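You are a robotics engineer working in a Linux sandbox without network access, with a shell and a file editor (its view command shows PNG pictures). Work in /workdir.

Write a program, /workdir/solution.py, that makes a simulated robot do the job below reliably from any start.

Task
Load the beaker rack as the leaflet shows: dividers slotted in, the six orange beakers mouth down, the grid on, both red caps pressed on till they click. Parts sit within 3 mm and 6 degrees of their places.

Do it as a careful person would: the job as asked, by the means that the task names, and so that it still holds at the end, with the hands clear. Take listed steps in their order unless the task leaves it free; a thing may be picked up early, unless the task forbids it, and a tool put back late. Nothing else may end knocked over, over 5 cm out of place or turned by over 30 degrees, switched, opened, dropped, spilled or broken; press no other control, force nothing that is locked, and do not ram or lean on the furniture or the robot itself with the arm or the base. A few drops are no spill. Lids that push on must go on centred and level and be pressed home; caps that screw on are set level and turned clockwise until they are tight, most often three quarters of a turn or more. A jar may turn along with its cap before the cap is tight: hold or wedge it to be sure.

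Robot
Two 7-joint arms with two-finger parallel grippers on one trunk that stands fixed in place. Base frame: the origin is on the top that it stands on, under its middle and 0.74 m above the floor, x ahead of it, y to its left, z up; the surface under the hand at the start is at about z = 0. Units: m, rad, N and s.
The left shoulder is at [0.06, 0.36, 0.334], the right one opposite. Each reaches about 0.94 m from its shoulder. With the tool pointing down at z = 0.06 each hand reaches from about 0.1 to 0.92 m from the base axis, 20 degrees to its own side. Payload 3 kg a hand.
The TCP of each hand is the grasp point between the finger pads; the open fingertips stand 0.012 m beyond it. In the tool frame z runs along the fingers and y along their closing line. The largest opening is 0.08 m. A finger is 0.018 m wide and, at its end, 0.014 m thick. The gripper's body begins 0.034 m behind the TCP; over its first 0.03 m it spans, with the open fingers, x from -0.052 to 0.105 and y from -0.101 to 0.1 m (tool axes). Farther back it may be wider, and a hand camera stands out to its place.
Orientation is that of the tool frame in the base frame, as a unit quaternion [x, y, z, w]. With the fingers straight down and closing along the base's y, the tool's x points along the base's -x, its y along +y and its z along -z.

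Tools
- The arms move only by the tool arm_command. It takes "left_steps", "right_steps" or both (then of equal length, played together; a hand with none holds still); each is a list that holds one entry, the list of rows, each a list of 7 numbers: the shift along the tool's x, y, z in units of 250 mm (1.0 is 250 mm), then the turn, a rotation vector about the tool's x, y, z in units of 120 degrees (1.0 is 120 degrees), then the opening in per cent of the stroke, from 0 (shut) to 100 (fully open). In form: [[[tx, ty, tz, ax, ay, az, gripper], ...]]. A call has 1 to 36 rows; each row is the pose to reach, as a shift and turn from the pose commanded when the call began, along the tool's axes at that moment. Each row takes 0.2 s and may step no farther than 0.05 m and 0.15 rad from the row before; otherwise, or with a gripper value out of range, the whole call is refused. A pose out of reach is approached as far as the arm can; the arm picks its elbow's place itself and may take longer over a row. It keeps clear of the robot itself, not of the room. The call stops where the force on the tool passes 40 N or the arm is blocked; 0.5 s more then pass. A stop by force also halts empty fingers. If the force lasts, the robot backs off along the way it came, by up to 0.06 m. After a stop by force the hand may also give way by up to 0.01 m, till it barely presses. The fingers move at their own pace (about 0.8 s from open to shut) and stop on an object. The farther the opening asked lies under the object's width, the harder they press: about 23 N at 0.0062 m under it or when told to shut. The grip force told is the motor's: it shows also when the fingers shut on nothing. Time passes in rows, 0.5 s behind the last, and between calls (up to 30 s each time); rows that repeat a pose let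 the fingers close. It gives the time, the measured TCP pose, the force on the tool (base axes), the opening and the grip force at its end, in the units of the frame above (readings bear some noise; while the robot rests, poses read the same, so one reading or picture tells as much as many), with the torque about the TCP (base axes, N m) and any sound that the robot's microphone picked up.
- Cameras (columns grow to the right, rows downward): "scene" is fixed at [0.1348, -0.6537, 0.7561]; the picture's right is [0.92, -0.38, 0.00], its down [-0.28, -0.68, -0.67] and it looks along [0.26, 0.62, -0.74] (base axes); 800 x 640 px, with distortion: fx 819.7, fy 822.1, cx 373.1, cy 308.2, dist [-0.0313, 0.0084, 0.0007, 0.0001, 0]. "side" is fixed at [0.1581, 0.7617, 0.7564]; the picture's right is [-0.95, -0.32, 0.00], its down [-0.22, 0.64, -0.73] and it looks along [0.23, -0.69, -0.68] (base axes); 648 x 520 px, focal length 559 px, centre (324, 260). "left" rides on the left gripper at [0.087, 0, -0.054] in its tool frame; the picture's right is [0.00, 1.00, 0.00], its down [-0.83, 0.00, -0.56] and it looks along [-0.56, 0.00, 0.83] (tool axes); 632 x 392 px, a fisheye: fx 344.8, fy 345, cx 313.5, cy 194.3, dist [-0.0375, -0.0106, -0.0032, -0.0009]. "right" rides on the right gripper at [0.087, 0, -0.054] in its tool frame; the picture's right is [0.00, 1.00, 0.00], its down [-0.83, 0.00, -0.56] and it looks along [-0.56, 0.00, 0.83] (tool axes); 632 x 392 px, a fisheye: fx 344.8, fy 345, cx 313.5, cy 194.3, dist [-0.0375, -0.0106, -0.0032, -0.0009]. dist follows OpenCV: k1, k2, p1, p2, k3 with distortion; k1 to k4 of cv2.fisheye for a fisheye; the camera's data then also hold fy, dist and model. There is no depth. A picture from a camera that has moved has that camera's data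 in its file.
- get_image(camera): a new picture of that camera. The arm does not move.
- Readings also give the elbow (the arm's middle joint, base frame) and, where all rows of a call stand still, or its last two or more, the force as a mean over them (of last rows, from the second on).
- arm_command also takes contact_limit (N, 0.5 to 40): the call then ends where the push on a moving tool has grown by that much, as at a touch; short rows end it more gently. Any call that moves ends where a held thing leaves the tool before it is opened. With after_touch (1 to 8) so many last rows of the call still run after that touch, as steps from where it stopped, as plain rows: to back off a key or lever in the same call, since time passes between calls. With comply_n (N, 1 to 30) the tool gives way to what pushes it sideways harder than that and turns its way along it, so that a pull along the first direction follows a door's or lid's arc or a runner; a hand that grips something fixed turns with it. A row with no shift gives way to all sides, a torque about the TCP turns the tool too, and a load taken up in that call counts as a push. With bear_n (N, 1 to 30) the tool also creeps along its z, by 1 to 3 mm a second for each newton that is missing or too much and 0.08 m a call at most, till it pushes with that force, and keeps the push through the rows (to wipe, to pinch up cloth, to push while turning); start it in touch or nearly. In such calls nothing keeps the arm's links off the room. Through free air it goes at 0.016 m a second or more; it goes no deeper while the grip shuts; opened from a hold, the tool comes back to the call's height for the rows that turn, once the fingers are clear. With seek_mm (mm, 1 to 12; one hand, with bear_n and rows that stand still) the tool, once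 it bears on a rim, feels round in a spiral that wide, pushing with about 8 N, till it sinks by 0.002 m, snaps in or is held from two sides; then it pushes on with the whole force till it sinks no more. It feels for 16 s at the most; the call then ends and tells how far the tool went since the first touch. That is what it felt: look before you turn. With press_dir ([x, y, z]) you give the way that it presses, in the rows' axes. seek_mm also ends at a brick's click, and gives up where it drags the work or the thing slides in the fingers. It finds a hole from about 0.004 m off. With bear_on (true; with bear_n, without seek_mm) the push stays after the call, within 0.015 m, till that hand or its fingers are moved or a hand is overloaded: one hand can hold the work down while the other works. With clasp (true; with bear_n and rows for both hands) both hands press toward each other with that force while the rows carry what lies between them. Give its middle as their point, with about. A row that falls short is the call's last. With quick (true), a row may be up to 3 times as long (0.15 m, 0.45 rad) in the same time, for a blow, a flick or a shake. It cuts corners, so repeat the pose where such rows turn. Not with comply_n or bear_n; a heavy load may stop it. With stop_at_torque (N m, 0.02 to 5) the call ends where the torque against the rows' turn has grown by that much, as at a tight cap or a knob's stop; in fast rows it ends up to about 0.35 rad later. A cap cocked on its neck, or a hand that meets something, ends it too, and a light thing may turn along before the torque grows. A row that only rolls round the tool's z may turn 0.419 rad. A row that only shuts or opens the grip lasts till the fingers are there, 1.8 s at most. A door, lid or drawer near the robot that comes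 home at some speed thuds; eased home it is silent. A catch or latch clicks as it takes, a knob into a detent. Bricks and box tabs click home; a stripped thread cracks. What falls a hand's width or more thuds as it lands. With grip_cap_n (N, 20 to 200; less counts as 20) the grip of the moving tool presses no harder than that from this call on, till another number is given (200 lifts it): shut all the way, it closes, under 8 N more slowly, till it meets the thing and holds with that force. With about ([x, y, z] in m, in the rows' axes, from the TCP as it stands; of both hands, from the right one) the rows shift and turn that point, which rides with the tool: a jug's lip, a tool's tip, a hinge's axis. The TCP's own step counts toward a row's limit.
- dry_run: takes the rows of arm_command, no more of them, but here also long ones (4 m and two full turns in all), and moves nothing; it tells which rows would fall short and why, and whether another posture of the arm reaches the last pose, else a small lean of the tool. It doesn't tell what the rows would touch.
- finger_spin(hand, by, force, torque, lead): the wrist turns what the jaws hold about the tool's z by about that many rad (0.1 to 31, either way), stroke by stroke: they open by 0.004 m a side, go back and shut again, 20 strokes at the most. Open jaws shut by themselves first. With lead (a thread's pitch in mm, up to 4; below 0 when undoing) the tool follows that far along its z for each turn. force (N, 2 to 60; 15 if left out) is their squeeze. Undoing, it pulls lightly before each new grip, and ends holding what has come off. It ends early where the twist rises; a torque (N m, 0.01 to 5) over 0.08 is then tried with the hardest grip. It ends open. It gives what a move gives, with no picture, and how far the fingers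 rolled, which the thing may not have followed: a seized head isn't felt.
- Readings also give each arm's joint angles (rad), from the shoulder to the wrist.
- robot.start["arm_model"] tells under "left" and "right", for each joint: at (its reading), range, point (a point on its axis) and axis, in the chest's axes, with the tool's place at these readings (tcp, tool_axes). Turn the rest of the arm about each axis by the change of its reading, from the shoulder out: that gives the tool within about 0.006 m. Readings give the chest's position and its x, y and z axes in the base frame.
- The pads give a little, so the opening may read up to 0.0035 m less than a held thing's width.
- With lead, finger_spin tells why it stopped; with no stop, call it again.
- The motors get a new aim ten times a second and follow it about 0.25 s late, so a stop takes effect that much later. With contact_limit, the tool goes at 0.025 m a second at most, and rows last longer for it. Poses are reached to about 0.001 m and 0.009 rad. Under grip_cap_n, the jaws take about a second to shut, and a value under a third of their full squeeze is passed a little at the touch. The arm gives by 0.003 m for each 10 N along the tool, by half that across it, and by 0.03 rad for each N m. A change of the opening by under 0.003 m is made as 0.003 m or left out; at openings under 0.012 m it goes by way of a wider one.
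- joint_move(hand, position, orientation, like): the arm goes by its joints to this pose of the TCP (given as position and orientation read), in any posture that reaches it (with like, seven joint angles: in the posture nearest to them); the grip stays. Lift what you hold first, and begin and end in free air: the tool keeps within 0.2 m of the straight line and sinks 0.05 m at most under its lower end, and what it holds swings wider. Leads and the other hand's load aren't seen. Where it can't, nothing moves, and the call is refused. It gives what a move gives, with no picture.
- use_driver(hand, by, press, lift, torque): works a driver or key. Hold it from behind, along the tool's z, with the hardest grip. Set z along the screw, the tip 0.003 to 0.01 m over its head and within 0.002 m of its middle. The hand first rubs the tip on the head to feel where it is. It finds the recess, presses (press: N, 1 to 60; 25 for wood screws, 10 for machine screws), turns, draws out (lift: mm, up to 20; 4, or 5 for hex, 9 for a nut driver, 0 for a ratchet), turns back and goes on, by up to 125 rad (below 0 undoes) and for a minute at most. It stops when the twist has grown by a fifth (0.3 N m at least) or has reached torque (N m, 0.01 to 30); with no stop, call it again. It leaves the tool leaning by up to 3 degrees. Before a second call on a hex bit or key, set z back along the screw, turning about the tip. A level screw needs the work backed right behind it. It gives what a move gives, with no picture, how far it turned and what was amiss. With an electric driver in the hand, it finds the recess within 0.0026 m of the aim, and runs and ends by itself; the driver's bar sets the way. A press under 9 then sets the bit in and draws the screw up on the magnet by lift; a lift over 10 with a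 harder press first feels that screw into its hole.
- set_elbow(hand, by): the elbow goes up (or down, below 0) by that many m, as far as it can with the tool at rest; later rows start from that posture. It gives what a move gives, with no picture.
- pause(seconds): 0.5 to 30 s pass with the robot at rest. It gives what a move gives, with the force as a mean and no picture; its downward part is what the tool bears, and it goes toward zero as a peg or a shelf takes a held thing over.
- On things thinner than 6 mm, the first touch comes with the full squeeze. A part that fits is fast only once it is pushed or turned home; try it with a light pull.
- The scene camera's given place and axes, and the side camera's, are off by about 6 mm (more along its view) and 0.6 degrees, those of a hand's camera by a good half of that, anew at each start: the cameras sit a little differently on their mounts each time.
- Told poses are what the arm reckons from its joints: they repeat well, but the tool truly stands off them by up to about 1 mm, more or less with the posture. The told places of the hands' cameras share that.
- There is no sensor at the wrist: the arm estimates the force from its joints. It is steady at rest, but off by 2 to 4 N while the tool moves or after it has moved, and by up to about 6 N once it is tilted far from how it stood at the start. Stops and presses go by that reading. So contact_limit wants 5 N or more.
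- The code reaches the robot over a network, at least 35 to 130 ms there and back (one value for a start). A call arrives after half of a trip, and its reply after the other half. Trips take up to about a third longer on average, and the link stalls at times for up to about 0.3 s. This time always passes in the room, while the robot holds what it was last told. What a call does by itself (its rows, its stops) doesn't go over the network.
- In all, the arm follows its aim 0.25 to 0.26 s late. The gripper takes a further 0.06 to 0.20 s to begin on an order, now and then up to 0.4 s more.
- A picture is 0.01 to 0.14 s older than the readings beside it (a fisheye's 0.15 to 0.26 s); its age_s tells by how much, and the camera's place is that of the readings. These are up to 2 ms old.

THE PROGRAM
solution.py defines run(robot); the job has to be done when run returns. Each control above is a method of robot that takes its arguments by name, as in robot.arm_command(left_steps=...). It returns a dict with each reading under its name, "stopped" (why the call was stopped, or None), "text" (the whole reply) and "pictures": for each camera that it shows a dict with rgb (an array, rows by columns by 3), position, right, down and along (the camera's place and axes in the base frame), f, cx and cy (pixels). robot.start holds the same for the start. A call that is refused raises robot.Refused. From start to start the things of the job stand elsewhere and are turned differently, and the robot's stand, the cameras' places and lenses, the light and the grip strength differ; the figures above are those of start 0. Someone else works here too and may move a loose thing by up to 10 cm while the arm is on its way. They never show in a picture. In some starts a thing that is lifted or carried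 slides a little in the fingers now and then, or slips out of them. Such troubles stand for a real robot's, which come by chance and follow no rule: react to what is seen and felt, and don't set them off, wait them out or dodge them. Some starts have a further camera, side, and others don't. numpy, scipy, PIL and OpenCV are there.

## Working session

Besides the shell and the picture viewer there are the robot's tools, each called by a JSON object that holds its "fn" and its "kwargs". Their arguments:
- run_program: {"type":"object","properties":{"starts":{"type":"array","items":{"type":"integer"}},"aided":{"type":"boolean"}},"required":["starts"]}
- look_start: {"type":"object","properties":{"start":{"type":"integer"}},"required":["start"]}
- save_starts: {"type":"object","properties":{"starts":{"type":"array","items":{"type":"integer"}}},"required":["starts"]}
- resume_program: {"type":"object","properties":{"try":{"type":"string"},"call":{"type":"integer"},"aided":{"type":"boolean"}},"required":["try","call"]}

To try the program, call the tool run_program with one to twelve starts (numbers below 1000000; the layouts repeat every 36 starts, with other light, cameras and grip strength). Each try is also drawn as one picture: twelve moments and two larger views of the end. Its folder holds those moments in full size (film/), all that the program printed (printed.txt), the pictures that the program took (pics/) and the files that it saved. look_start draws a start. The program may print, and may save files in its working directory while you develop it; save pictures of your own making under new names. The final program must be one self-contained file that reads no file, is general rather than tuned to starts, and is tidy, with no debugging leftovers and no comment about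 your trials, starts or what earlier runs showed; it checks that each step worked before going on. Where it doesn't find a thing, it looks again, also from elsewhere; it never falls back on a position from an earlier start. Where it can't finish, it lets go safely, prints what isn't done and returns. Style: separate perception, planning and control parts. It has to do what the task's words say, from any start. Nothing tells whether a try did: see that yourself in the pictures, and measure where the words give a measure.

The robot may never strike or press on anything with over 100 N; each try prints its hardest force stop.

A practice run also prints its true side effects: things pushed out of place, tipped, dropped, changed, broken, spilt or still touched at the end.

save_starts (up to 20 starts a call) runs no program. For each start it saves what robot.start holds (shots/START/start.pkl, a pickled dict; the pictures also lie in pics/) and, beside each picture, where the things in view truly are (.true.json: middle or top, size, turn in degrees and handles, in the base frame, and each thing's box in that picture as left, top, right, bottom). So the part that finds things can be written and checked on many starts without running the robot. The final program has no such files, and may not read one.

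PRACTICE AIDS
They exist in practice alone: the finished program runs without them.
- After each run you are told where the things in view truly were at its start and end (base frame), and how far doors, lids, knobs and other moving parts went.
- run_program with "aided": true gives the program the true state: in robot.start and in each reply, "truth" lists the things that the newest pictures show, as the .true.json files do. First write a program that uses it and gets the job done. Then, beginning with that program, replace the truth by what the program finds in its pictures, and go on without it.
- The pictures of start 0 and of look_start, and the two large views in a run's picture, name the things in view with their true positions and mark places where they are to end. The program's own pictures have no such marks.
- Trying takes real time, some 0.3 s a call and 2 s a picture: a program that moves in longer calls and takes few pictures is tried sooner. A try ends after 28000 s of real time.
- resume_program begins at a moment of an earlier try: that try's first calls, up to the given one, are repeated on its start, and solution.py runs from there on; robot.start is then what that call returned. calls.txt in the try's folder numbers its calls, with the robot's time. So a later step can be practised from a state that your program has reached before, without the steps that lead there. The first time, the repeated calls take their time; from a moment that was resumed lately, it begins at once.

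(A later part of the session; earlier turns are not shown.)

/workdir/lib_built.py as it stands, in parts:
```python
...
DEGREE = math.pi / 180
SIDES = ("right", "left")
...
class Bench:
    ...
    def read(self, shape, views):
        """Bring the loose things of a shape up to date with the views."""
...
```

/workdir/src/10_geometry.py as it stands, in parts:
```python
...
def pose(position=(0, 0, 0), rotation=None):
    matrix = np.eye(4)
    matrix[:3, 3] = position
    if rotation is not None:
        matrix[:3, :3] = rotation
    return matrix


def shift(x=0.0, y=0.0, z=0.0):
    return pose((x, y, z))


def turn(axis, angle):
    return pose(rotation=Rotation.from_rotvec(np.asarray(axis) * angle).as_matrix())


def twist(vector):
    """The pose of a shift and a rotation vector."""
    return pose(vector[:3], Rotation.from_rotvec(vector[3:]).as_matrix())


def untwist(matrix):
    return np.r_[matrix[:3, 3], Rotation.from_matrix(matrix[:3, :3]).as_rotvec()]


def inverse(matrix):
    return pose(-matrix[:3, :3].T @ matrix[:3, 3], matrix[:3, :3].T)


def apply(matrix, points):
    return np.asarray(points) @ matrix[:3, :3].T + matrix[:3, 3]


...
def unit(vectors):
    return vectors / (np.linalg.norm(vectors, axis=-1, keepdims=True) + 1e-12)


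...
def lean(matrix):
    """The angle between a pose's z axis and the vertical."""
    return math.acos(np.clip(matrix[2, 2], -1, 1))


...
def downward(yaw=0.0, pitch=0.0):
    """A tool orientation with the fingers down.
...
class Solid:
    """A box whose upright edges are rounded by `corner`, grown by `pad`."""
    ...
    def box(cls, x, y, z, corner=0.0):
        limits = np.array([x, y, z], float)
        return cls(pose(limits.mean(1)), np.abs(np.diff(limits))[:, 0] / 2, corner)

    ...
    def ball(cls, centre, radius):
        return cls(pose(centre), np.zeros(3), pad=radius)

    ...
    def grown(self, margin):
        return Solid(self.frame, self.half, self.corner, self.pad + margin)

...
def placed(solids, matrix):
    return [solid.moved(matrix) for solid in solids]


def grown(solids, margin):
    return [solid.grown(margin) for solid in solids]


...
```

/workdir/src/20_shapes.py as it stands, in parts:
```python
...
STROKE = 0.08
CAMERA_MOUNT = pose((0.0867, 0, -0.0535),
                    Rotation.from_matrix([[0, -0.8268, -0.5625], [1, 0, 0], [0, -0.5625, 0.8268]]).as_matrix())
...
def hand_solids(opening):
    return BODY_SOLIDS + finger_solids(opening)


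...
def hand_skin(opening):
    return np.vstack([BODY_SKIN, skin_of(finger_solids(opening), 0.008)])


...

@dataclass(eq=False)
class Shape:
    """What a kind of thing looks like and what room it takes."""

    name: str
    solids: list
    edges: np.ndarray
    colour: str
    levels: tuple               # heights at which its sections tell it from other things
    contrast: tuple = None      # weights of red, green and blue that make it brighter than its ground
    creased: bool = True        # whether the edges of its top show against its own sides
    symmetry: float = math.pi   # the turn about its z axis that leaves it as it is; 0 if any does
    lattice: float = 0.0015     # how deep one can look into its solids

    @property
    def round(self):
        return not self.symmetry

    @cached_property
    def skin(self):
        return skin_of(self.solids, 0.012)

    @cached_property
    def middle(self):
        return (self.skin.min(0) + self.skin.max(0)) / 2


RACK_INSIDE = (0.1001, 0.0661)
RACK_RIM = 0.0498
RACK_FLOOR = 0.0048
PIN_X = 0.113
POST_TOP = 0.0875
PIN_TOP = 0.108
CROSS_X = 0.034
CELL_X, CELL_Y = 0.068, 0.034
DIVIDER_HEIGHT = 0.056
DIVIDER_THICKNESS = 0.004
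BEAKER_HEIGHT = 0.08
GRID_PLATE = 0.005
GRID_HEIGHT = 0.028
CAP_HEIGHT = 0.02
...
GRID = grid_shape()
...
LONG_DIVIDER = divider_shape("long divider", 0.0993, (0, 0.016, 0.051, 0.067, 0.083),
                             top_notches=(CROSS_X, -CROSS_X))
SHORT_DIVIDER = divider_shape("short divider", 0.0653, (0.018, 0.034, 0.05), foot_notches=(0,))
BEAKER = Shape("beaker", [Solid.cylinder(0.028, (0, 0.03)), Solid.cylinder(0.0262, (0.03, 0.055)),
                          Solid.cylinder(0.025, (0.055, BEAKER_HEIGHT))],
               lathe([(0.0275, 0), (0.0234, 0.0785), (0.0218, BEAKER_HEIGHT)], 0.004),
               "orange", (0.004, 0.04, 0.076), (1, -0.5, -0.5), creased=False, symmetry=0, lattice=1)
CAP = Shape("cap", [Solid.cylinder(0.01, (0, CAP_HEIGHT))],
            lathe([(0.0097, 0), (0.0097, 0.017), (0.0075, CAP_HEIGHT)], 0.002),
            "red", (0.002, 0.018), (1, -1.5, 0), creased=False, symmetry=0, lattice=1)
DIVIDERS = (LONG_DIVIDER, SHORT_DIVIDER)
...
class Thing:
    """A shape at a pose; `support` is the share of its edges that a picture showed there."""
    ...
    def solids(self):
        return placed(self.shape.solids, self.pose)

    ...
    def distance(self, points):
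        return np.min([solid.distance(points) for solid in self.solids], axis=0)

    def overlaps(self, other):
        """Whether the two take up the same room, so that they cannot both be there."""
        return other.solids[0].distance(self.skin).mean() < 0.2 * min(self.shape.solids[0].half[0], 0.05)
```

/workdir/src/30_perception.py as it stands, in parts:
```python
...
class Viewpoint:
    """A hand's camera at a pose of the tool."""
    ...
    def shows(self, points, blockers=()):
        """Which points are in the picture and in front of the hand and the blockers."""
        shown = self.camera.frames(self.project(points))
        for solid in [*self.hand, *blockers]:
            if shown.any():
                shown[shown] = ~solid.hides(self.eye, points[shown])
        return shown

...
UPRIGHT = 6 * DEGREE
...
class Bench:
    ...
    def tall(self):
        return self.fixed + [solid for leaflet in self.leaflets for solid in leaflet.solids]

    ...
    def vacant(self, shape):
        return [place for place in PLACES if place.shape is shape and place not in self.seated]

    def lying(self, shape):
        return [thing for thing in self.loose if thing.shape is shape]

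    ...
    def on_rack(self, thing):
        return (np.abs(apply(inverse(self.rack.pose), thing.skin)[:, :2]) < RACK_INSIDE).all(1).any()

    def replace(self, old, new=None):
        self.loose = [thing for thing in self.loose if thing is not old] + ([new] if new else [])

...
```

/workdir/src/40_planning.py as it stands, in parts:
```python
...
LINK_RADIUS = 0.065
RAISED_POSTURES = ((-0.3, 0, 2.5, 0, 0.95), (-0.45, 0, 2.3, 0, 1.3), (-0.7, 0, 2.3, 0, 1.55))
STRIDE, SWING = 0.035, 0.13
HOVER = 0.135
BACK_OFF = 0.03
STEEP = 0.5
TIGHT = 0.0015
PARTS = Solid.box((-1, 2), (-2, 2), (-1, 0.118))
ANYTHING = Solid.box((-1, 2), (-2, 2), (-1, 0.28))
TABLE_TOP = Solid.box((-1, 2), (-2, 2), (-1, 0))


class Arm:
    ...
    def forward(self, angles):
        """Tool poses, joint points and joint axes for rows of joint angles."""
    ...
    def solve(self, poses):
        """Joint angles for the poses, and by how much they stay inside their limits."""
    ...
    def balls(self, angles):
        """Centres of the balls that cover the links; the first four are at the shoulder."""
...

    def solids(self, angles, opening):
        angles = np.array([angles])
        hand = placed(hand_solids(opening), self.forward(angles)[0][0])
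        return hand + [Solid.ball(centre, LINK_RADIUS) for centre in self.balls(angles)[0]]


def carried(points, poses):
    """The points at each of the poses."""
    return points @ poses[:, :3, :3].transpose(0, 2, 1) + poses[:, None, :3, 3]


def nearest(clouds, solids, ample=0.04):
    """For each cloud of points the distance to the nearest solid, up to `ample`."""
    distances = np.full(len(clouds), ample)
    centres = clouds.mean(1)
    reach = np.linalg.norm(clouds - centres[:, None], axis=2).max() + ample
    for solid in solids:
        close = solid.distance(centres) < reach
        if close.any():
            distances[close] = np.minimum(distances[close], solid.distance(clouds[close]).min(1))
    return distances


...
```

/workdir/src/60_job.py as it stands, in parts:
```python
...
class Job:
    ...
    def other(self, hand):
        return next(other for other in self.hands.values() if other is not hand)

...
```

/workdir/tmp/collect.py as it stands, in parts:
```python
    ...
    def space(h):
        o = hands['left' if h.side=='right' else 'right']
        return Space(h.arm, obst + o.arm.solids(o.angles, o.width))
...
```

```bash
cd /workdir && python3 - <<'E'
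p='src/20_shapes.py'; s=open(p).read()
s=s.replace("return other.solids[0].distance(self.skin).mean() < 0.2 * min(self.shape.solids[0].half[0], 0.05)","return np.mean(other.distance(self.skin) < 0.003) > 0.4")
open(p,'w').write(s)

p='src/40_planning.py'; s=open(p).read()
s=s.replace('''HOVER = 0.135
''','''HEADROOM = 0.017
''').replace('''PARTS = Solid.box((-1, 2), (-2, 2), (-1, 0.118))
ANYTHING = Solid.box((-1, 2), (-2, 2), (-1, 0.28))
TABLE_TOP = Solid.box((-1, 2), (-2, 2), (-1, 0))
''','''ARM_MARGIN = 0.035
''')
a=s.index('def carried('); b=s.index('def nearest(')
s=s[:a]+'''def slab(height):
    return Solid.box((-1, 2), (-2, 2), (-1, height))


'''+s[b:]
s=s.replace('''    def solids(self, angles, opening):
        angles = np.array([angles])
        hand = placed(hand_solids(opening), self.forward(angles)[0][0])
        return hand + [Solid.ball(centre, LINK_RADIUS) for centre in self.balls(angles)[0]]
''','''    def solids(self, angles, opening, margin=ARM_MARGIN):
        angles = np.array([angles])
        hand = placed(hand_solids(opening), self.forward(angles)[0][0])
        return grown(hand + [Solid.ball(centre, LINK_RADIUS) for centre in self.balls(angles)[0]], margin)
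''')
a=s.index('@dataclass\nclass Space'); 
s=s[:a]+'''@dataclass
class Space:
    """What one arm has to keep clear of, and what it carries (in the tool frame)."""

    arm: Arm
    obstacles: list
    opening: float = STROKE
    load: list = field(default_factory=list)

    @cached_property
    def skin(self):
        return np.vstack([hand_skin(round(self.opening, 3))] + [solid.skin(0.012) for solid in self.load])

    def free(self, angles):
        """For each row of joint angles, the distance to the nearest obstacle."""
        links = nearest(self.arm.balls(angles)[:, 8:], self.obstacles, 0.1) - LINK_RADIUS
        return np.minimum(nearest(carried(self.skin, self.arm.forward(angles)[0]), self.obstacles), links)

    def clearance(self, poses):
        """For each pose: the room left to the joints, and to the obstacles."""
        angles, room = self.arm.solve(poses)
        free = np.full(len(angles), -1.0)
        if (room > 0).any():
            free[room > 0] = self.free(angles[room > 0])
        return room, free

    def route(self, start, goal, margin=0.015):
        """Postures that lead clear of everything from the start's joint angles to the goal's pose, or None."""
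        (end,), (room,) = self.arm.solve([goal])
        ends = np.array([start, end])
        first, last = self.free(ends)
        if room < 0 or last < 0:
            return None
        for postures in self._detours(ends):
            angles = self.arm.sweep([start, *postures, end])
            rows = np.arange(len(angles))
            needed = np.minimum(margin, np.minimum(first + 0.003 * rows, last + 0.003 * rows[::-1]) - 0.003)
            if (self.free(angles) > needed).all():
                return [*postures, end]
        return None

    def _detours(self, ends):
        """Postures to pass between the two ends, from none to the widest detour."""
        yield []
        for rise in (0.03, 0.06, 0.1, 0.16, 0.24):
            angles, room = self.arm.solve(shift(z=rise) @ self.arm.forward(ends)[0])
            yield from (angles[:1][room[:1] > 0], angles[1:][room[1:] > 0], angles[room > 0])
        for posture in RAISED_POSTURES:
            raised = np.c_[ends[:, :1], [posture] * 2, ends[:, 6:]]
            yield from ([raised.mean(0)], raised[:1], raised[1:], raised)


def ease(count):
    """Fractions of a way of `count` full steps, with a gentle start and end."""
    steps = np.array([0.4] + [1.0] * max(0, math.ceil(count - 0.8)) + [0.4])
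    return np.cumsum(steps) / steps.sum()


def line(start, goal, stride):
    """Poses along the straight way from start to goal."""
    step = untwist(inverse(start) @ goal)
    count = max(np.linalg.norm(step[:3]) / stride, np.linalg.norm(step[3:]) / SWING)
    return [start @ twist(step * part) for part in ease(count)]


def parking(arm):
    """Where a hand waits out of the other's way."""
    sign = np.sign(arm.shoulder[1])
    return shift(0.33, 0.66 * sign, 0.34) @ downward(45 * DEGREE * sign)


# ---- where to look from -----------------------------------------------------

def gaze(target, yaw, pitch, distance, aim=(0, 0)):
    """The tool pose that has the target at that distance from its camera, at the aim in its picture."""
    tool = downward(yaw, pitch)
    tool[:3, 3] = target - apply(tool @ CAMERA_MOUNT, distance * unit(np.r_[aim, 1]))
    return tool


def vantages(space, target, distance, aside=False):
    """Clear tool poses from which the camera sees the target: in the middle, or also to a side."""
    aims = ((0, 0), (0.75, 0), (-0.75, 0), (0.6, 0.3), (-0.6, 0.3)) if aside else ((0, 0),)
    poses = np.array([gaze(target, yaw * DEGREE, pitch * DEGREE, reach * distance, aim)
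                      for yaw in range(0, 360, 15) for pitch in (-10, 5, 20, 32)
                      for reach in (1, 1.15, 1.35, 1.6) for aim in aims])
    room, free = space.clearance(poses)
    return poses[(room > 0.08) & (free > 0.02)]


def viewpoints(poses, arm, camera, points, blockers, count, taken=()):
    """Those of the tool poses that show the points best, from directions unlike each other and those taken."""
    points = points[::len(points) // 40 + 1]
    target = points.mean(0)
    eyes = (poses @ camera.mount)[:, :3, 3] - target
    blockers = [solid for solid in blockers if solid.distance(target) < 0.3]
    merit = np.array([Viewpoint(camera, tool, STROKE).shows(points, blockers).mean() for tool in poses])
    merit = 1.5 * merit - 3 * np.linalg.norm(eyes, axis=1)
    directions, chosen = [unit(apply(tool, camera.mount[:3, 3]) - target) for tool in taken], []
    for _ in range(count):
        apart = np.min([np.linalg.norm(unit(eyes) - direction, axis=1) for direction in directions] or [0], axis=0)
        chosen.append(np.argmax(merit + np.minimum(apart, 0.9)))
        directions.append(unit(eyes[chosen[-1]]))
    return by_roll(poses[sorted(set(chosen))], arm)


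def spread_out(poses, arm, count):
    """Some of the tool poses that differ most in their turn."""
    turned = Rotation.from_matrix(poses[:, :3, :3])
    low = 3 * poses[:, 2, 3]
    chosen = [np.argmin(low)]
    while len(chosen) < count:
        apart = np.min([(turned * turned[k].inv()).magnitude() for k in chosen], axis=0)
        chosen.append(np.argmax(apart - low))
    return by_roll(poses[sorted(set(chosen))], arm)


def by_roll(poses, arm):
    return poses[np.argsort(arm.solve(poses)[0][:, 6])]


# ---- how to hold things -----------------------------------------------------

@dataclass(eq=False)
class Grip:
    """A tool pose in the frame of a thing, the thing's width there, and how awkward it is.

    With `graze` the fingertips go down to what the thing lies on.
    """

    tool: np.ndarray
    width: float
    cost: float = 0.0
    graze: bool = False

    @property
    def taking(self):
        return min(STROKE, self.width + (0.012 if self.graze else 0.018))

    @property
    def leaving(self):
        return min(STROKE, max(0.014, self.width + 0.008))


def fitting(shape, grips):
    """The grips in which the hand stays clear of the thing itself."""
    return [grip for grip in grips
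            if nearest(apply(grip.tool, hand_skin(round(grip.leaving, 3)))[None], shape.solids)[0] > 0.0005]


@cache
def usual_grips(shape):
    """The grips from above."""
    holds = {LONG_DIVIDER: [(x, 0.049, 0, DIVIDER_THICKNESS, 20 * abs(x)) for x in (0, 0.012, -0.012, 0.05, -0.05)],
             SHORT_DIVIDER: [(sign * x, 0.05, 0, DIVIDER_THICKNESS, 25 * x)
                             for x in (0.018, 0.027, 0.036) for sign in (1, -1)],
             BEAKER: [(0, 0.074, 0, 0.048, 0)],
             GRID: [(0, 0.021, math.pi / 2, 0.06, 0), (0, 0.021, 0, 0.012, 0.3)],
             CAP: [(0, 0.016, 0, 0.02, 0)]}[shape]
    pitches = {0: 0, 12: 0.1, -12: 0.2, 24: 0.4, -24: 0.6, 36: 0.9}
    return fitting(shape, [Grip(shift(x, 0, z) @ downward(yaw, pitch * DEGREE), width, cost + toll)
                           for x, z, yaw, width, cost in holds for pitch, toll in pitches.items()])


@cache
def other_grips(shape):
    """The grips for things that have fallen over."""
    sweep = [downward(0, pitch * DEGREE) for pitch in range(0, 360, 15)]
    if shape.round:
        holds = {BEAKER: [(0.068, 0, 0.048), (0.055, 0.006, 0.05), (0.04, 0.014, 0.051), (0.015, 0.006, 0.054)],
                 CAP: [(0.01, 0.004, 0.02), (0.01, 0.007, 0.02), (0.012, 0.009, 0.02)]}[shape]
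        return fitting(shape, [Grip(shift(z=z) @ tool @ shift(z=-back), width, 1) for z, back, width in holds for tool in sweep])
    if shape is GRID:
        return []
    half, middle = shape.solids[0].half[0] - 0.008, DIVIDER_HEIGHT / 2
    stations = np.linspace(-half, half, 9)
    rim = [(x, z) for x in stations for z in (0.007, DIVIDER_HEIGHT - 0.007)] + [(half, middle), (-half, middle)]
    grips = [Grip(shift(x, 0, z) @ tool, DIVIDER_THICKNESS, 0.8 + 8 * abs(x)) for x, z in rim for tool in sweep]
    for x, pitch, roll, flip in itertools.product(stations, (0, 15, -15, 30, -30), (0, 9, -9, 18, -18), (0, math.pi)):
        tool = shift(x, 0, middle) @ turn(X, math.pi / 2) @ downward(flip) @ turn(Y, pitch * DEGREE) @ turn(X, roll * DEGREE)
        tips = apply(tool, [(along, across, 0.012) for along in (0.009, -0.009) for across in (middle, -middle)])
        depth = tips[:, 1].reshape(2, 2).max(0).min() - DIVIDER_THICKNESS / 2 + 0.003 * abs(pitch) / 30
        grips.append(Grip(shift(y=-depth) @ tool, DIVIDER_HEIGHT * math.cos(roll * DEGREE),
                          1 + 8 * abs(x) + 0.05 * abs(pitch) + 0.05 * abs(roll), graze=True))
    return fitting(shape, grips)


@cache
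def spins(shape):
    """The turns about its own axis that leave a thing as it is."""
    return np.array([turn(Z, angle) for angle in np.arange(0, 2 * math.pi - 0.01, shape.symmetry or 15 * DEGREE)])


def backed_off(tools, distance):
    """The tools drawn back along their pads, as steeply upward as that goes."""
    closing = tools[..., :3, 1]
    backed = tools.copy()
    backed[..., :3, 3] += distance * unit(Z - closing * closing[..., 2:])
    return backed


def lowest(tools, skin):
    return (tools[..., 2, :3] @ skin.T).min(-1) + tools[..., 2, 3]


def hovering(tools, skin, height):
    """The tools backed off and raised until the skin passes over that height."""
    raised = backed_off(tools, BACK_OFF)
    raised[..., 2, 3] += np.maximum(0, height + HEADROOM - lowest(raised, skin))
    return raised


# ---- what to do next --------------------------------------------------------

@dataclass(eq=False)
class Take:
    """An arm's hold on a thing; `tool` is the grip's pose with the spin that suits the thing where it is."""

    side: str
    thing: Thing
    grip: Grip
    tool: np.ndarray = None
    mark: float = 0.0


@dataclass(eq=False)
class Move:
    """A thing's way to a pose: into its place, to the other hand's grip, or else onto the table."""

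    take: Take
    goal: np.ndarray
    mark: float
    place: Place = None
    partner: Grip = None


def best(options):
    return max((option for option in options if option and option.mark > -np.inf), key=lambda o: o.mark, default=None)


def opposite(side):
    return SIDES[1 - SIDES.index(side)]


class Planner:
    """Chooses things, arms, grips and goals."""

    def __init__(self, arms, bench):
        self.arms, self.bench = arms, bench
        self.parked = {side: arm.solids(arm.solve([parking(arm)])[0][0], STROKE) for side, arm in arms.items()}
        self.shunned = []

    def shun(self, side, tool):
        """Remember a pose at which an arm met with trouble."""
        self.shunned.append((side, tool))

    def next_move(self, shape):
        """The best thing of a shape to take next, and where to bring it."""
        things = self.bench.lying(shape)
        things = [thing for thing in things if self.bench.on_rack(thing)] or things
        usual = self.takes(things, usual_grips(shape))
        return self.seating(usual) or self.roundabout(usual + self.takes(things, other_grips(shape)))

    def roundabout(self, takes):
        if takes and takes[0].thing.shape.round:
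            return self.relay(takes)
        return self.seating(takes) or self.handover(takes)

    def rate(self, side, shape, poses, grips, jaws, without):
        """Marks (grips by poses of a thing) for the room that a hand has there, and on its way there."""
        arm, bench = self.arms[side], self.bench
        tools = poses[None] @ np.array([grip.tool for grip in grips])[:, None]
        marks = np.full(tools.shape[:2], -np.inf)
        steep = tools[..., 2, 2] < -STEEP
        room = np.full(marks.shape, -1.0)
        if steep.any():
            room[steep] = arm.solve(tools[steep])[1]
        near, height = bench.solids(*without) + [slab(0)], bench.height()
        high = [slab(height), *bench.tall(), *self.parked[opposite(side)]]
        for row in np.flatnonzero((room > 0).any(1)):
            grip, columns = grips[row], np.flatnonzero(room[row] > 0)
            there = backed_off(tools[row, columns], 0.004 * grip.graze)
            low = Space(arm, near, getattr(grip, jaws))
            free = nearest(carried(low.skin, there), near, 0.02)
            if not (free > TIGHT).any():
                continue
            columns, there, free = (values[free > TIGHT] for values in (columns, there, free))
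            above = Space(arm, high, STROKE, placed(shape.solids, inverse(grip.tool)))
            top = hovering(there, above.skin, height)
            free = np.minimum(free, low.clearance(there)[1])
            for passed in (backed_off(there, BACK_OFF / 2), backed_off(there, BACK_OFF), (there + top) / 2):
                free = np.minimum(free, nearest(carried(low.skin, passed), near, 0.02))
                local = np.linalg.inv(poses[columns]) @ passed
                free[nearest(carried(low.skin, local), shape.solids) < 0] = -1
            top_room, top_free = above.clearance(top)
            least = np.minimum(room[row, columns], top_room)
            mark = 2 * np.minimum(free / 0.008, 1) + np.minimum(least / 0.25, 1) + 5 * np.minimum(free, 0.02) + 0.1 * least
            mark -= np.maximum(0, np.linalg.norm(there[:, :3, 3] - arm.shoulder, axis=1) - 0.55)
            marks[row, columns] = np.where((free > TIGHT) & (top_room > 0.02) & (top_free > 0.012), mark, -np.inf)
        for tool in (tool for troubled, tool in self.shunned if troubled == side):
            apart = np.linalg.norm(tools[..., :3, :3] - tool[:3, :3], axis=(2, 3))
            marks -= 1.2 * np.exp(-(apart / 0.6) ** 2) * (np.linalg.norm((tools - tool)[..., :3, 3], axis=2) < 0.03)
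        return marks

    def takes(self, things, grips, without=()):
        """For each arm, thing and grip the best spin, the best first; things close to a shoulder are urgent."""
        found = []
        for side, thing in itertools.product(self.arms, things if grips else []):
            turned = spins(thing.shape)
            marks = self.rate(side, thing.shape, thing.pose @ turned, grips, "taking", [thing, *without])
            cramped = min(np.linalg.norm((thing.middle - arm.shoulder)[:2]) for arm in self.arms.values())
            marks += 25 * max(0, 0.28 - cramped)
            found += [Take(side, thing, grip, turned[row.argmax()] @ grip.tool, row.max() - grip.cost)
                      for grip, row in zip(grips, marks) if row.max() > -np.inf]
        return sorted(found, key=lambda take: -take.mark)

    def putting(self, takes, poses, without=(), liking=None):
        """The best of the takes that can leave its thing at one of the poses."""
        moves = []
        for side in self.arms:
            own = list({take.grip: take for take in reversed(takes) if take.side == side}.values())
            if own:
                grips, things = [take.grip for take in own], [take.thing for take in own]
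                marks = self.rate(side, things[0].shape, poses, grips, "leaving", [*things, *without])
                if liking:
                    marks += liking(poses[None] @ np.array([grip.tool for grip in grips])[:, None])
                moves += [Move(take, poses[row.argmax()], take.mark + row.max()) for take, row in zip(own, marks)]
        return best(moves)

    def seating(self, takes, without=()):
        """The best way into a vacant place, with the camera rather over the rack than beside it."""
        rack, moves = self.bench.rack, []

        def liking(tools):
            return 3 * ((rack.middle - tools[..., :3, 3]) * tools[..., :3, 0]).sum(-1).clip(-0.1, 0.1) * -1

        for place in self.bench.vacant(takes[0].thing.shape) if takes else ():
            moves.append(self.putting(takes, rack.pose @ place.pose @ spins(place.shape), without, liking))
            if moves[-1]:
                moves[-1].place = place
        return best(moves)

    def relay(self, takes):
        """Set a round thing down on bare table so that it is easier to take from there."""
        bench, shape = self.bench, takes[0].thing.shape
        takes = takes[:40]
        things = [take.thing for take in takes]
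        room = np.min([solid.distance(bench.bare + 0.004 * Z) for solid in bench.solids(*set(things))], axis=0)
        for thing in set(things):
            room = np.minimum(room, thing.distance(bench.bare) + 0.03 + (lean(thing.pose) > UPRIGHT))
        reach = np.abs(bench.bare[:, 0] - 0.37) + 0.5 * np.abs(bench.bare[:, 1])
        away = np.linalg.norm(bench.bare - things[0].middle, axis=1)
        order = np.argsort(reach + away - 5 * np.minimum(room, 0.11))
        spots = bench.bare[order[room[order] > 0.055]][:36:2]
        leans = [(0,), (-14, 14) if shape is BEAKER else (-24, -12, 12, 24)]
        if any(lean(thing.pose) > 2 for thing in things):
            leans.append((-93, 93))
        for angles, spot in itertools.product(leans, spots):
            rests = np.array([turn(Y, angle * DEGREE) @ pose(-shape.middle) for angle in angles])
            rests[:, 2, 3] -= lowest(rests, shape.skin)
            move = self.putting(takes, (pose(spot) @ spins(shape)[:, None] @ rests).reshape(-1, 4, 4))
            if move:
                left = [Thing(shape, resting(move.goal))]
                gone = [move.take.thing]
                if (self.seating(self.takes(left, usual_grips(shape), gone), gone) if lean(left[0].pose) < 1
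                        else self.takes(left, other_grips(shape), gone)):
                    return move
        return None

    def handover(self, takes):
        """Pass a divider to the other hand, which takes it by its top edge."""
        if not takes or takes[0].thing.shape not in DIVIDERS:
            return None
        shape, gone = takes[0].thing.shape, [take.thing for take in takes]
        grips = usual_grips(shape)
        seats = np.vstack([self.bench.rack.pose @ place.pose @ spins(shape) for place in self.bench.vacant(shape)])
        seat_marks = {side: self.rate(side, shape, seats, grips, "leaving", gone).max(1) for side in self.arms}
        pairs = []
        for take in takes[:150]:
            holder = placed(hand_solids(take.grip.taking), take.grip.tool)
            for grip, mark in zip(grips, seat_marks[opposite(take.side)]):
                for spin in spins(shape) if mark > -np.inf else ():
                    partner = Grip(spin @ grip.tool, grip.width)
                    free = nearest(apply(partner.tool, hand_skin(partner.taking))[None], holder, 0.02)[0]
                    if free > 0.008:
                        pairs.append(Move(take, None, take.mark + mark - grip.cost + 100 * free, partner=partner))
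        for move in sorted(pairs, key=lambda pair: -pair.mark)[:40]:
            move.goal = self.meeting(move)
            if move.goal is not None:
                return move
        return None

    def meeting(self, move):
        """A pose in the air at which both hands can hold the thing, or None."""
        bench, shape, side = self.bench, move.take.thing.shape, move.take.side
        holder, taker = self.arms[side], self.arms[opposite(side)]
        between = unit(move.take.grip.tool[:3, 2] + move.partner.tool[:3, 2])
        upright = pose(rotation=Rotation.align_vectors([-Z], [between])[0].as_matrix()) @ pose(-shape.middle)
        poses = np.array([shift(x, y, bench.height() + z) @ turn(Z, yaw * DEGREE) @ upright
                          for x in (0.32, 0.4) for y in (-0.12, 0, 0.12) for z in (0.11, 0.16) for yaw in range(0, 360, 15)])
        around = [slab(bench.height()), *bench.tall()]
        held = placed(shape.solids, inverse(move.take.grip.tool))
        rooms = []
        for arm, grip, load in ((holder, move.take.grip, held), (taker, move.partner, [])):
            room, free = Space(arm, around, STROKE, load).clearance(poses @ grip.tool)
            rooms.append(np.where(free > 0.02, np.minimum(room, 0.3), -1))
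        room = np.min(rooms, axis=0)
        for index in np.argsort(0.5 * poses[:, 2, 3] - room)[:min(20, np.sum(room > 0.08))]:
            angles = holder.solve([poses[index] @ move.take.grip.tool])[0][0]
            tools = [poses[index] @ move.partner.tool @ shift(z=-back) for back in (0, 0.03, 0.06)]
            approach, reached = taker.solve(tools)
            links = nearest(taker.balls(approach)[:, 6:], holder.solids(angles, STROKE, 0), 0.1) - LINK_RADIUS
            hands = Space(taker, holder.solids(angles, move.take.grip.taking, 0), move.partner.taking).free(approach)
            if reached.min() > 0.03 and links.min() > 0.015 and hands.min() > 0.006:
                return poses[index]
        return None


def resting(matrix):
    """Where a round thing comes to rest that is let go at this pose."""
    return pose(matrix[:3, 3] * (1, 1, 0)) if lean(matrix) < 1 else matrix
'''
open(p,'w').write(s)
E
```

```text
(no output)
```

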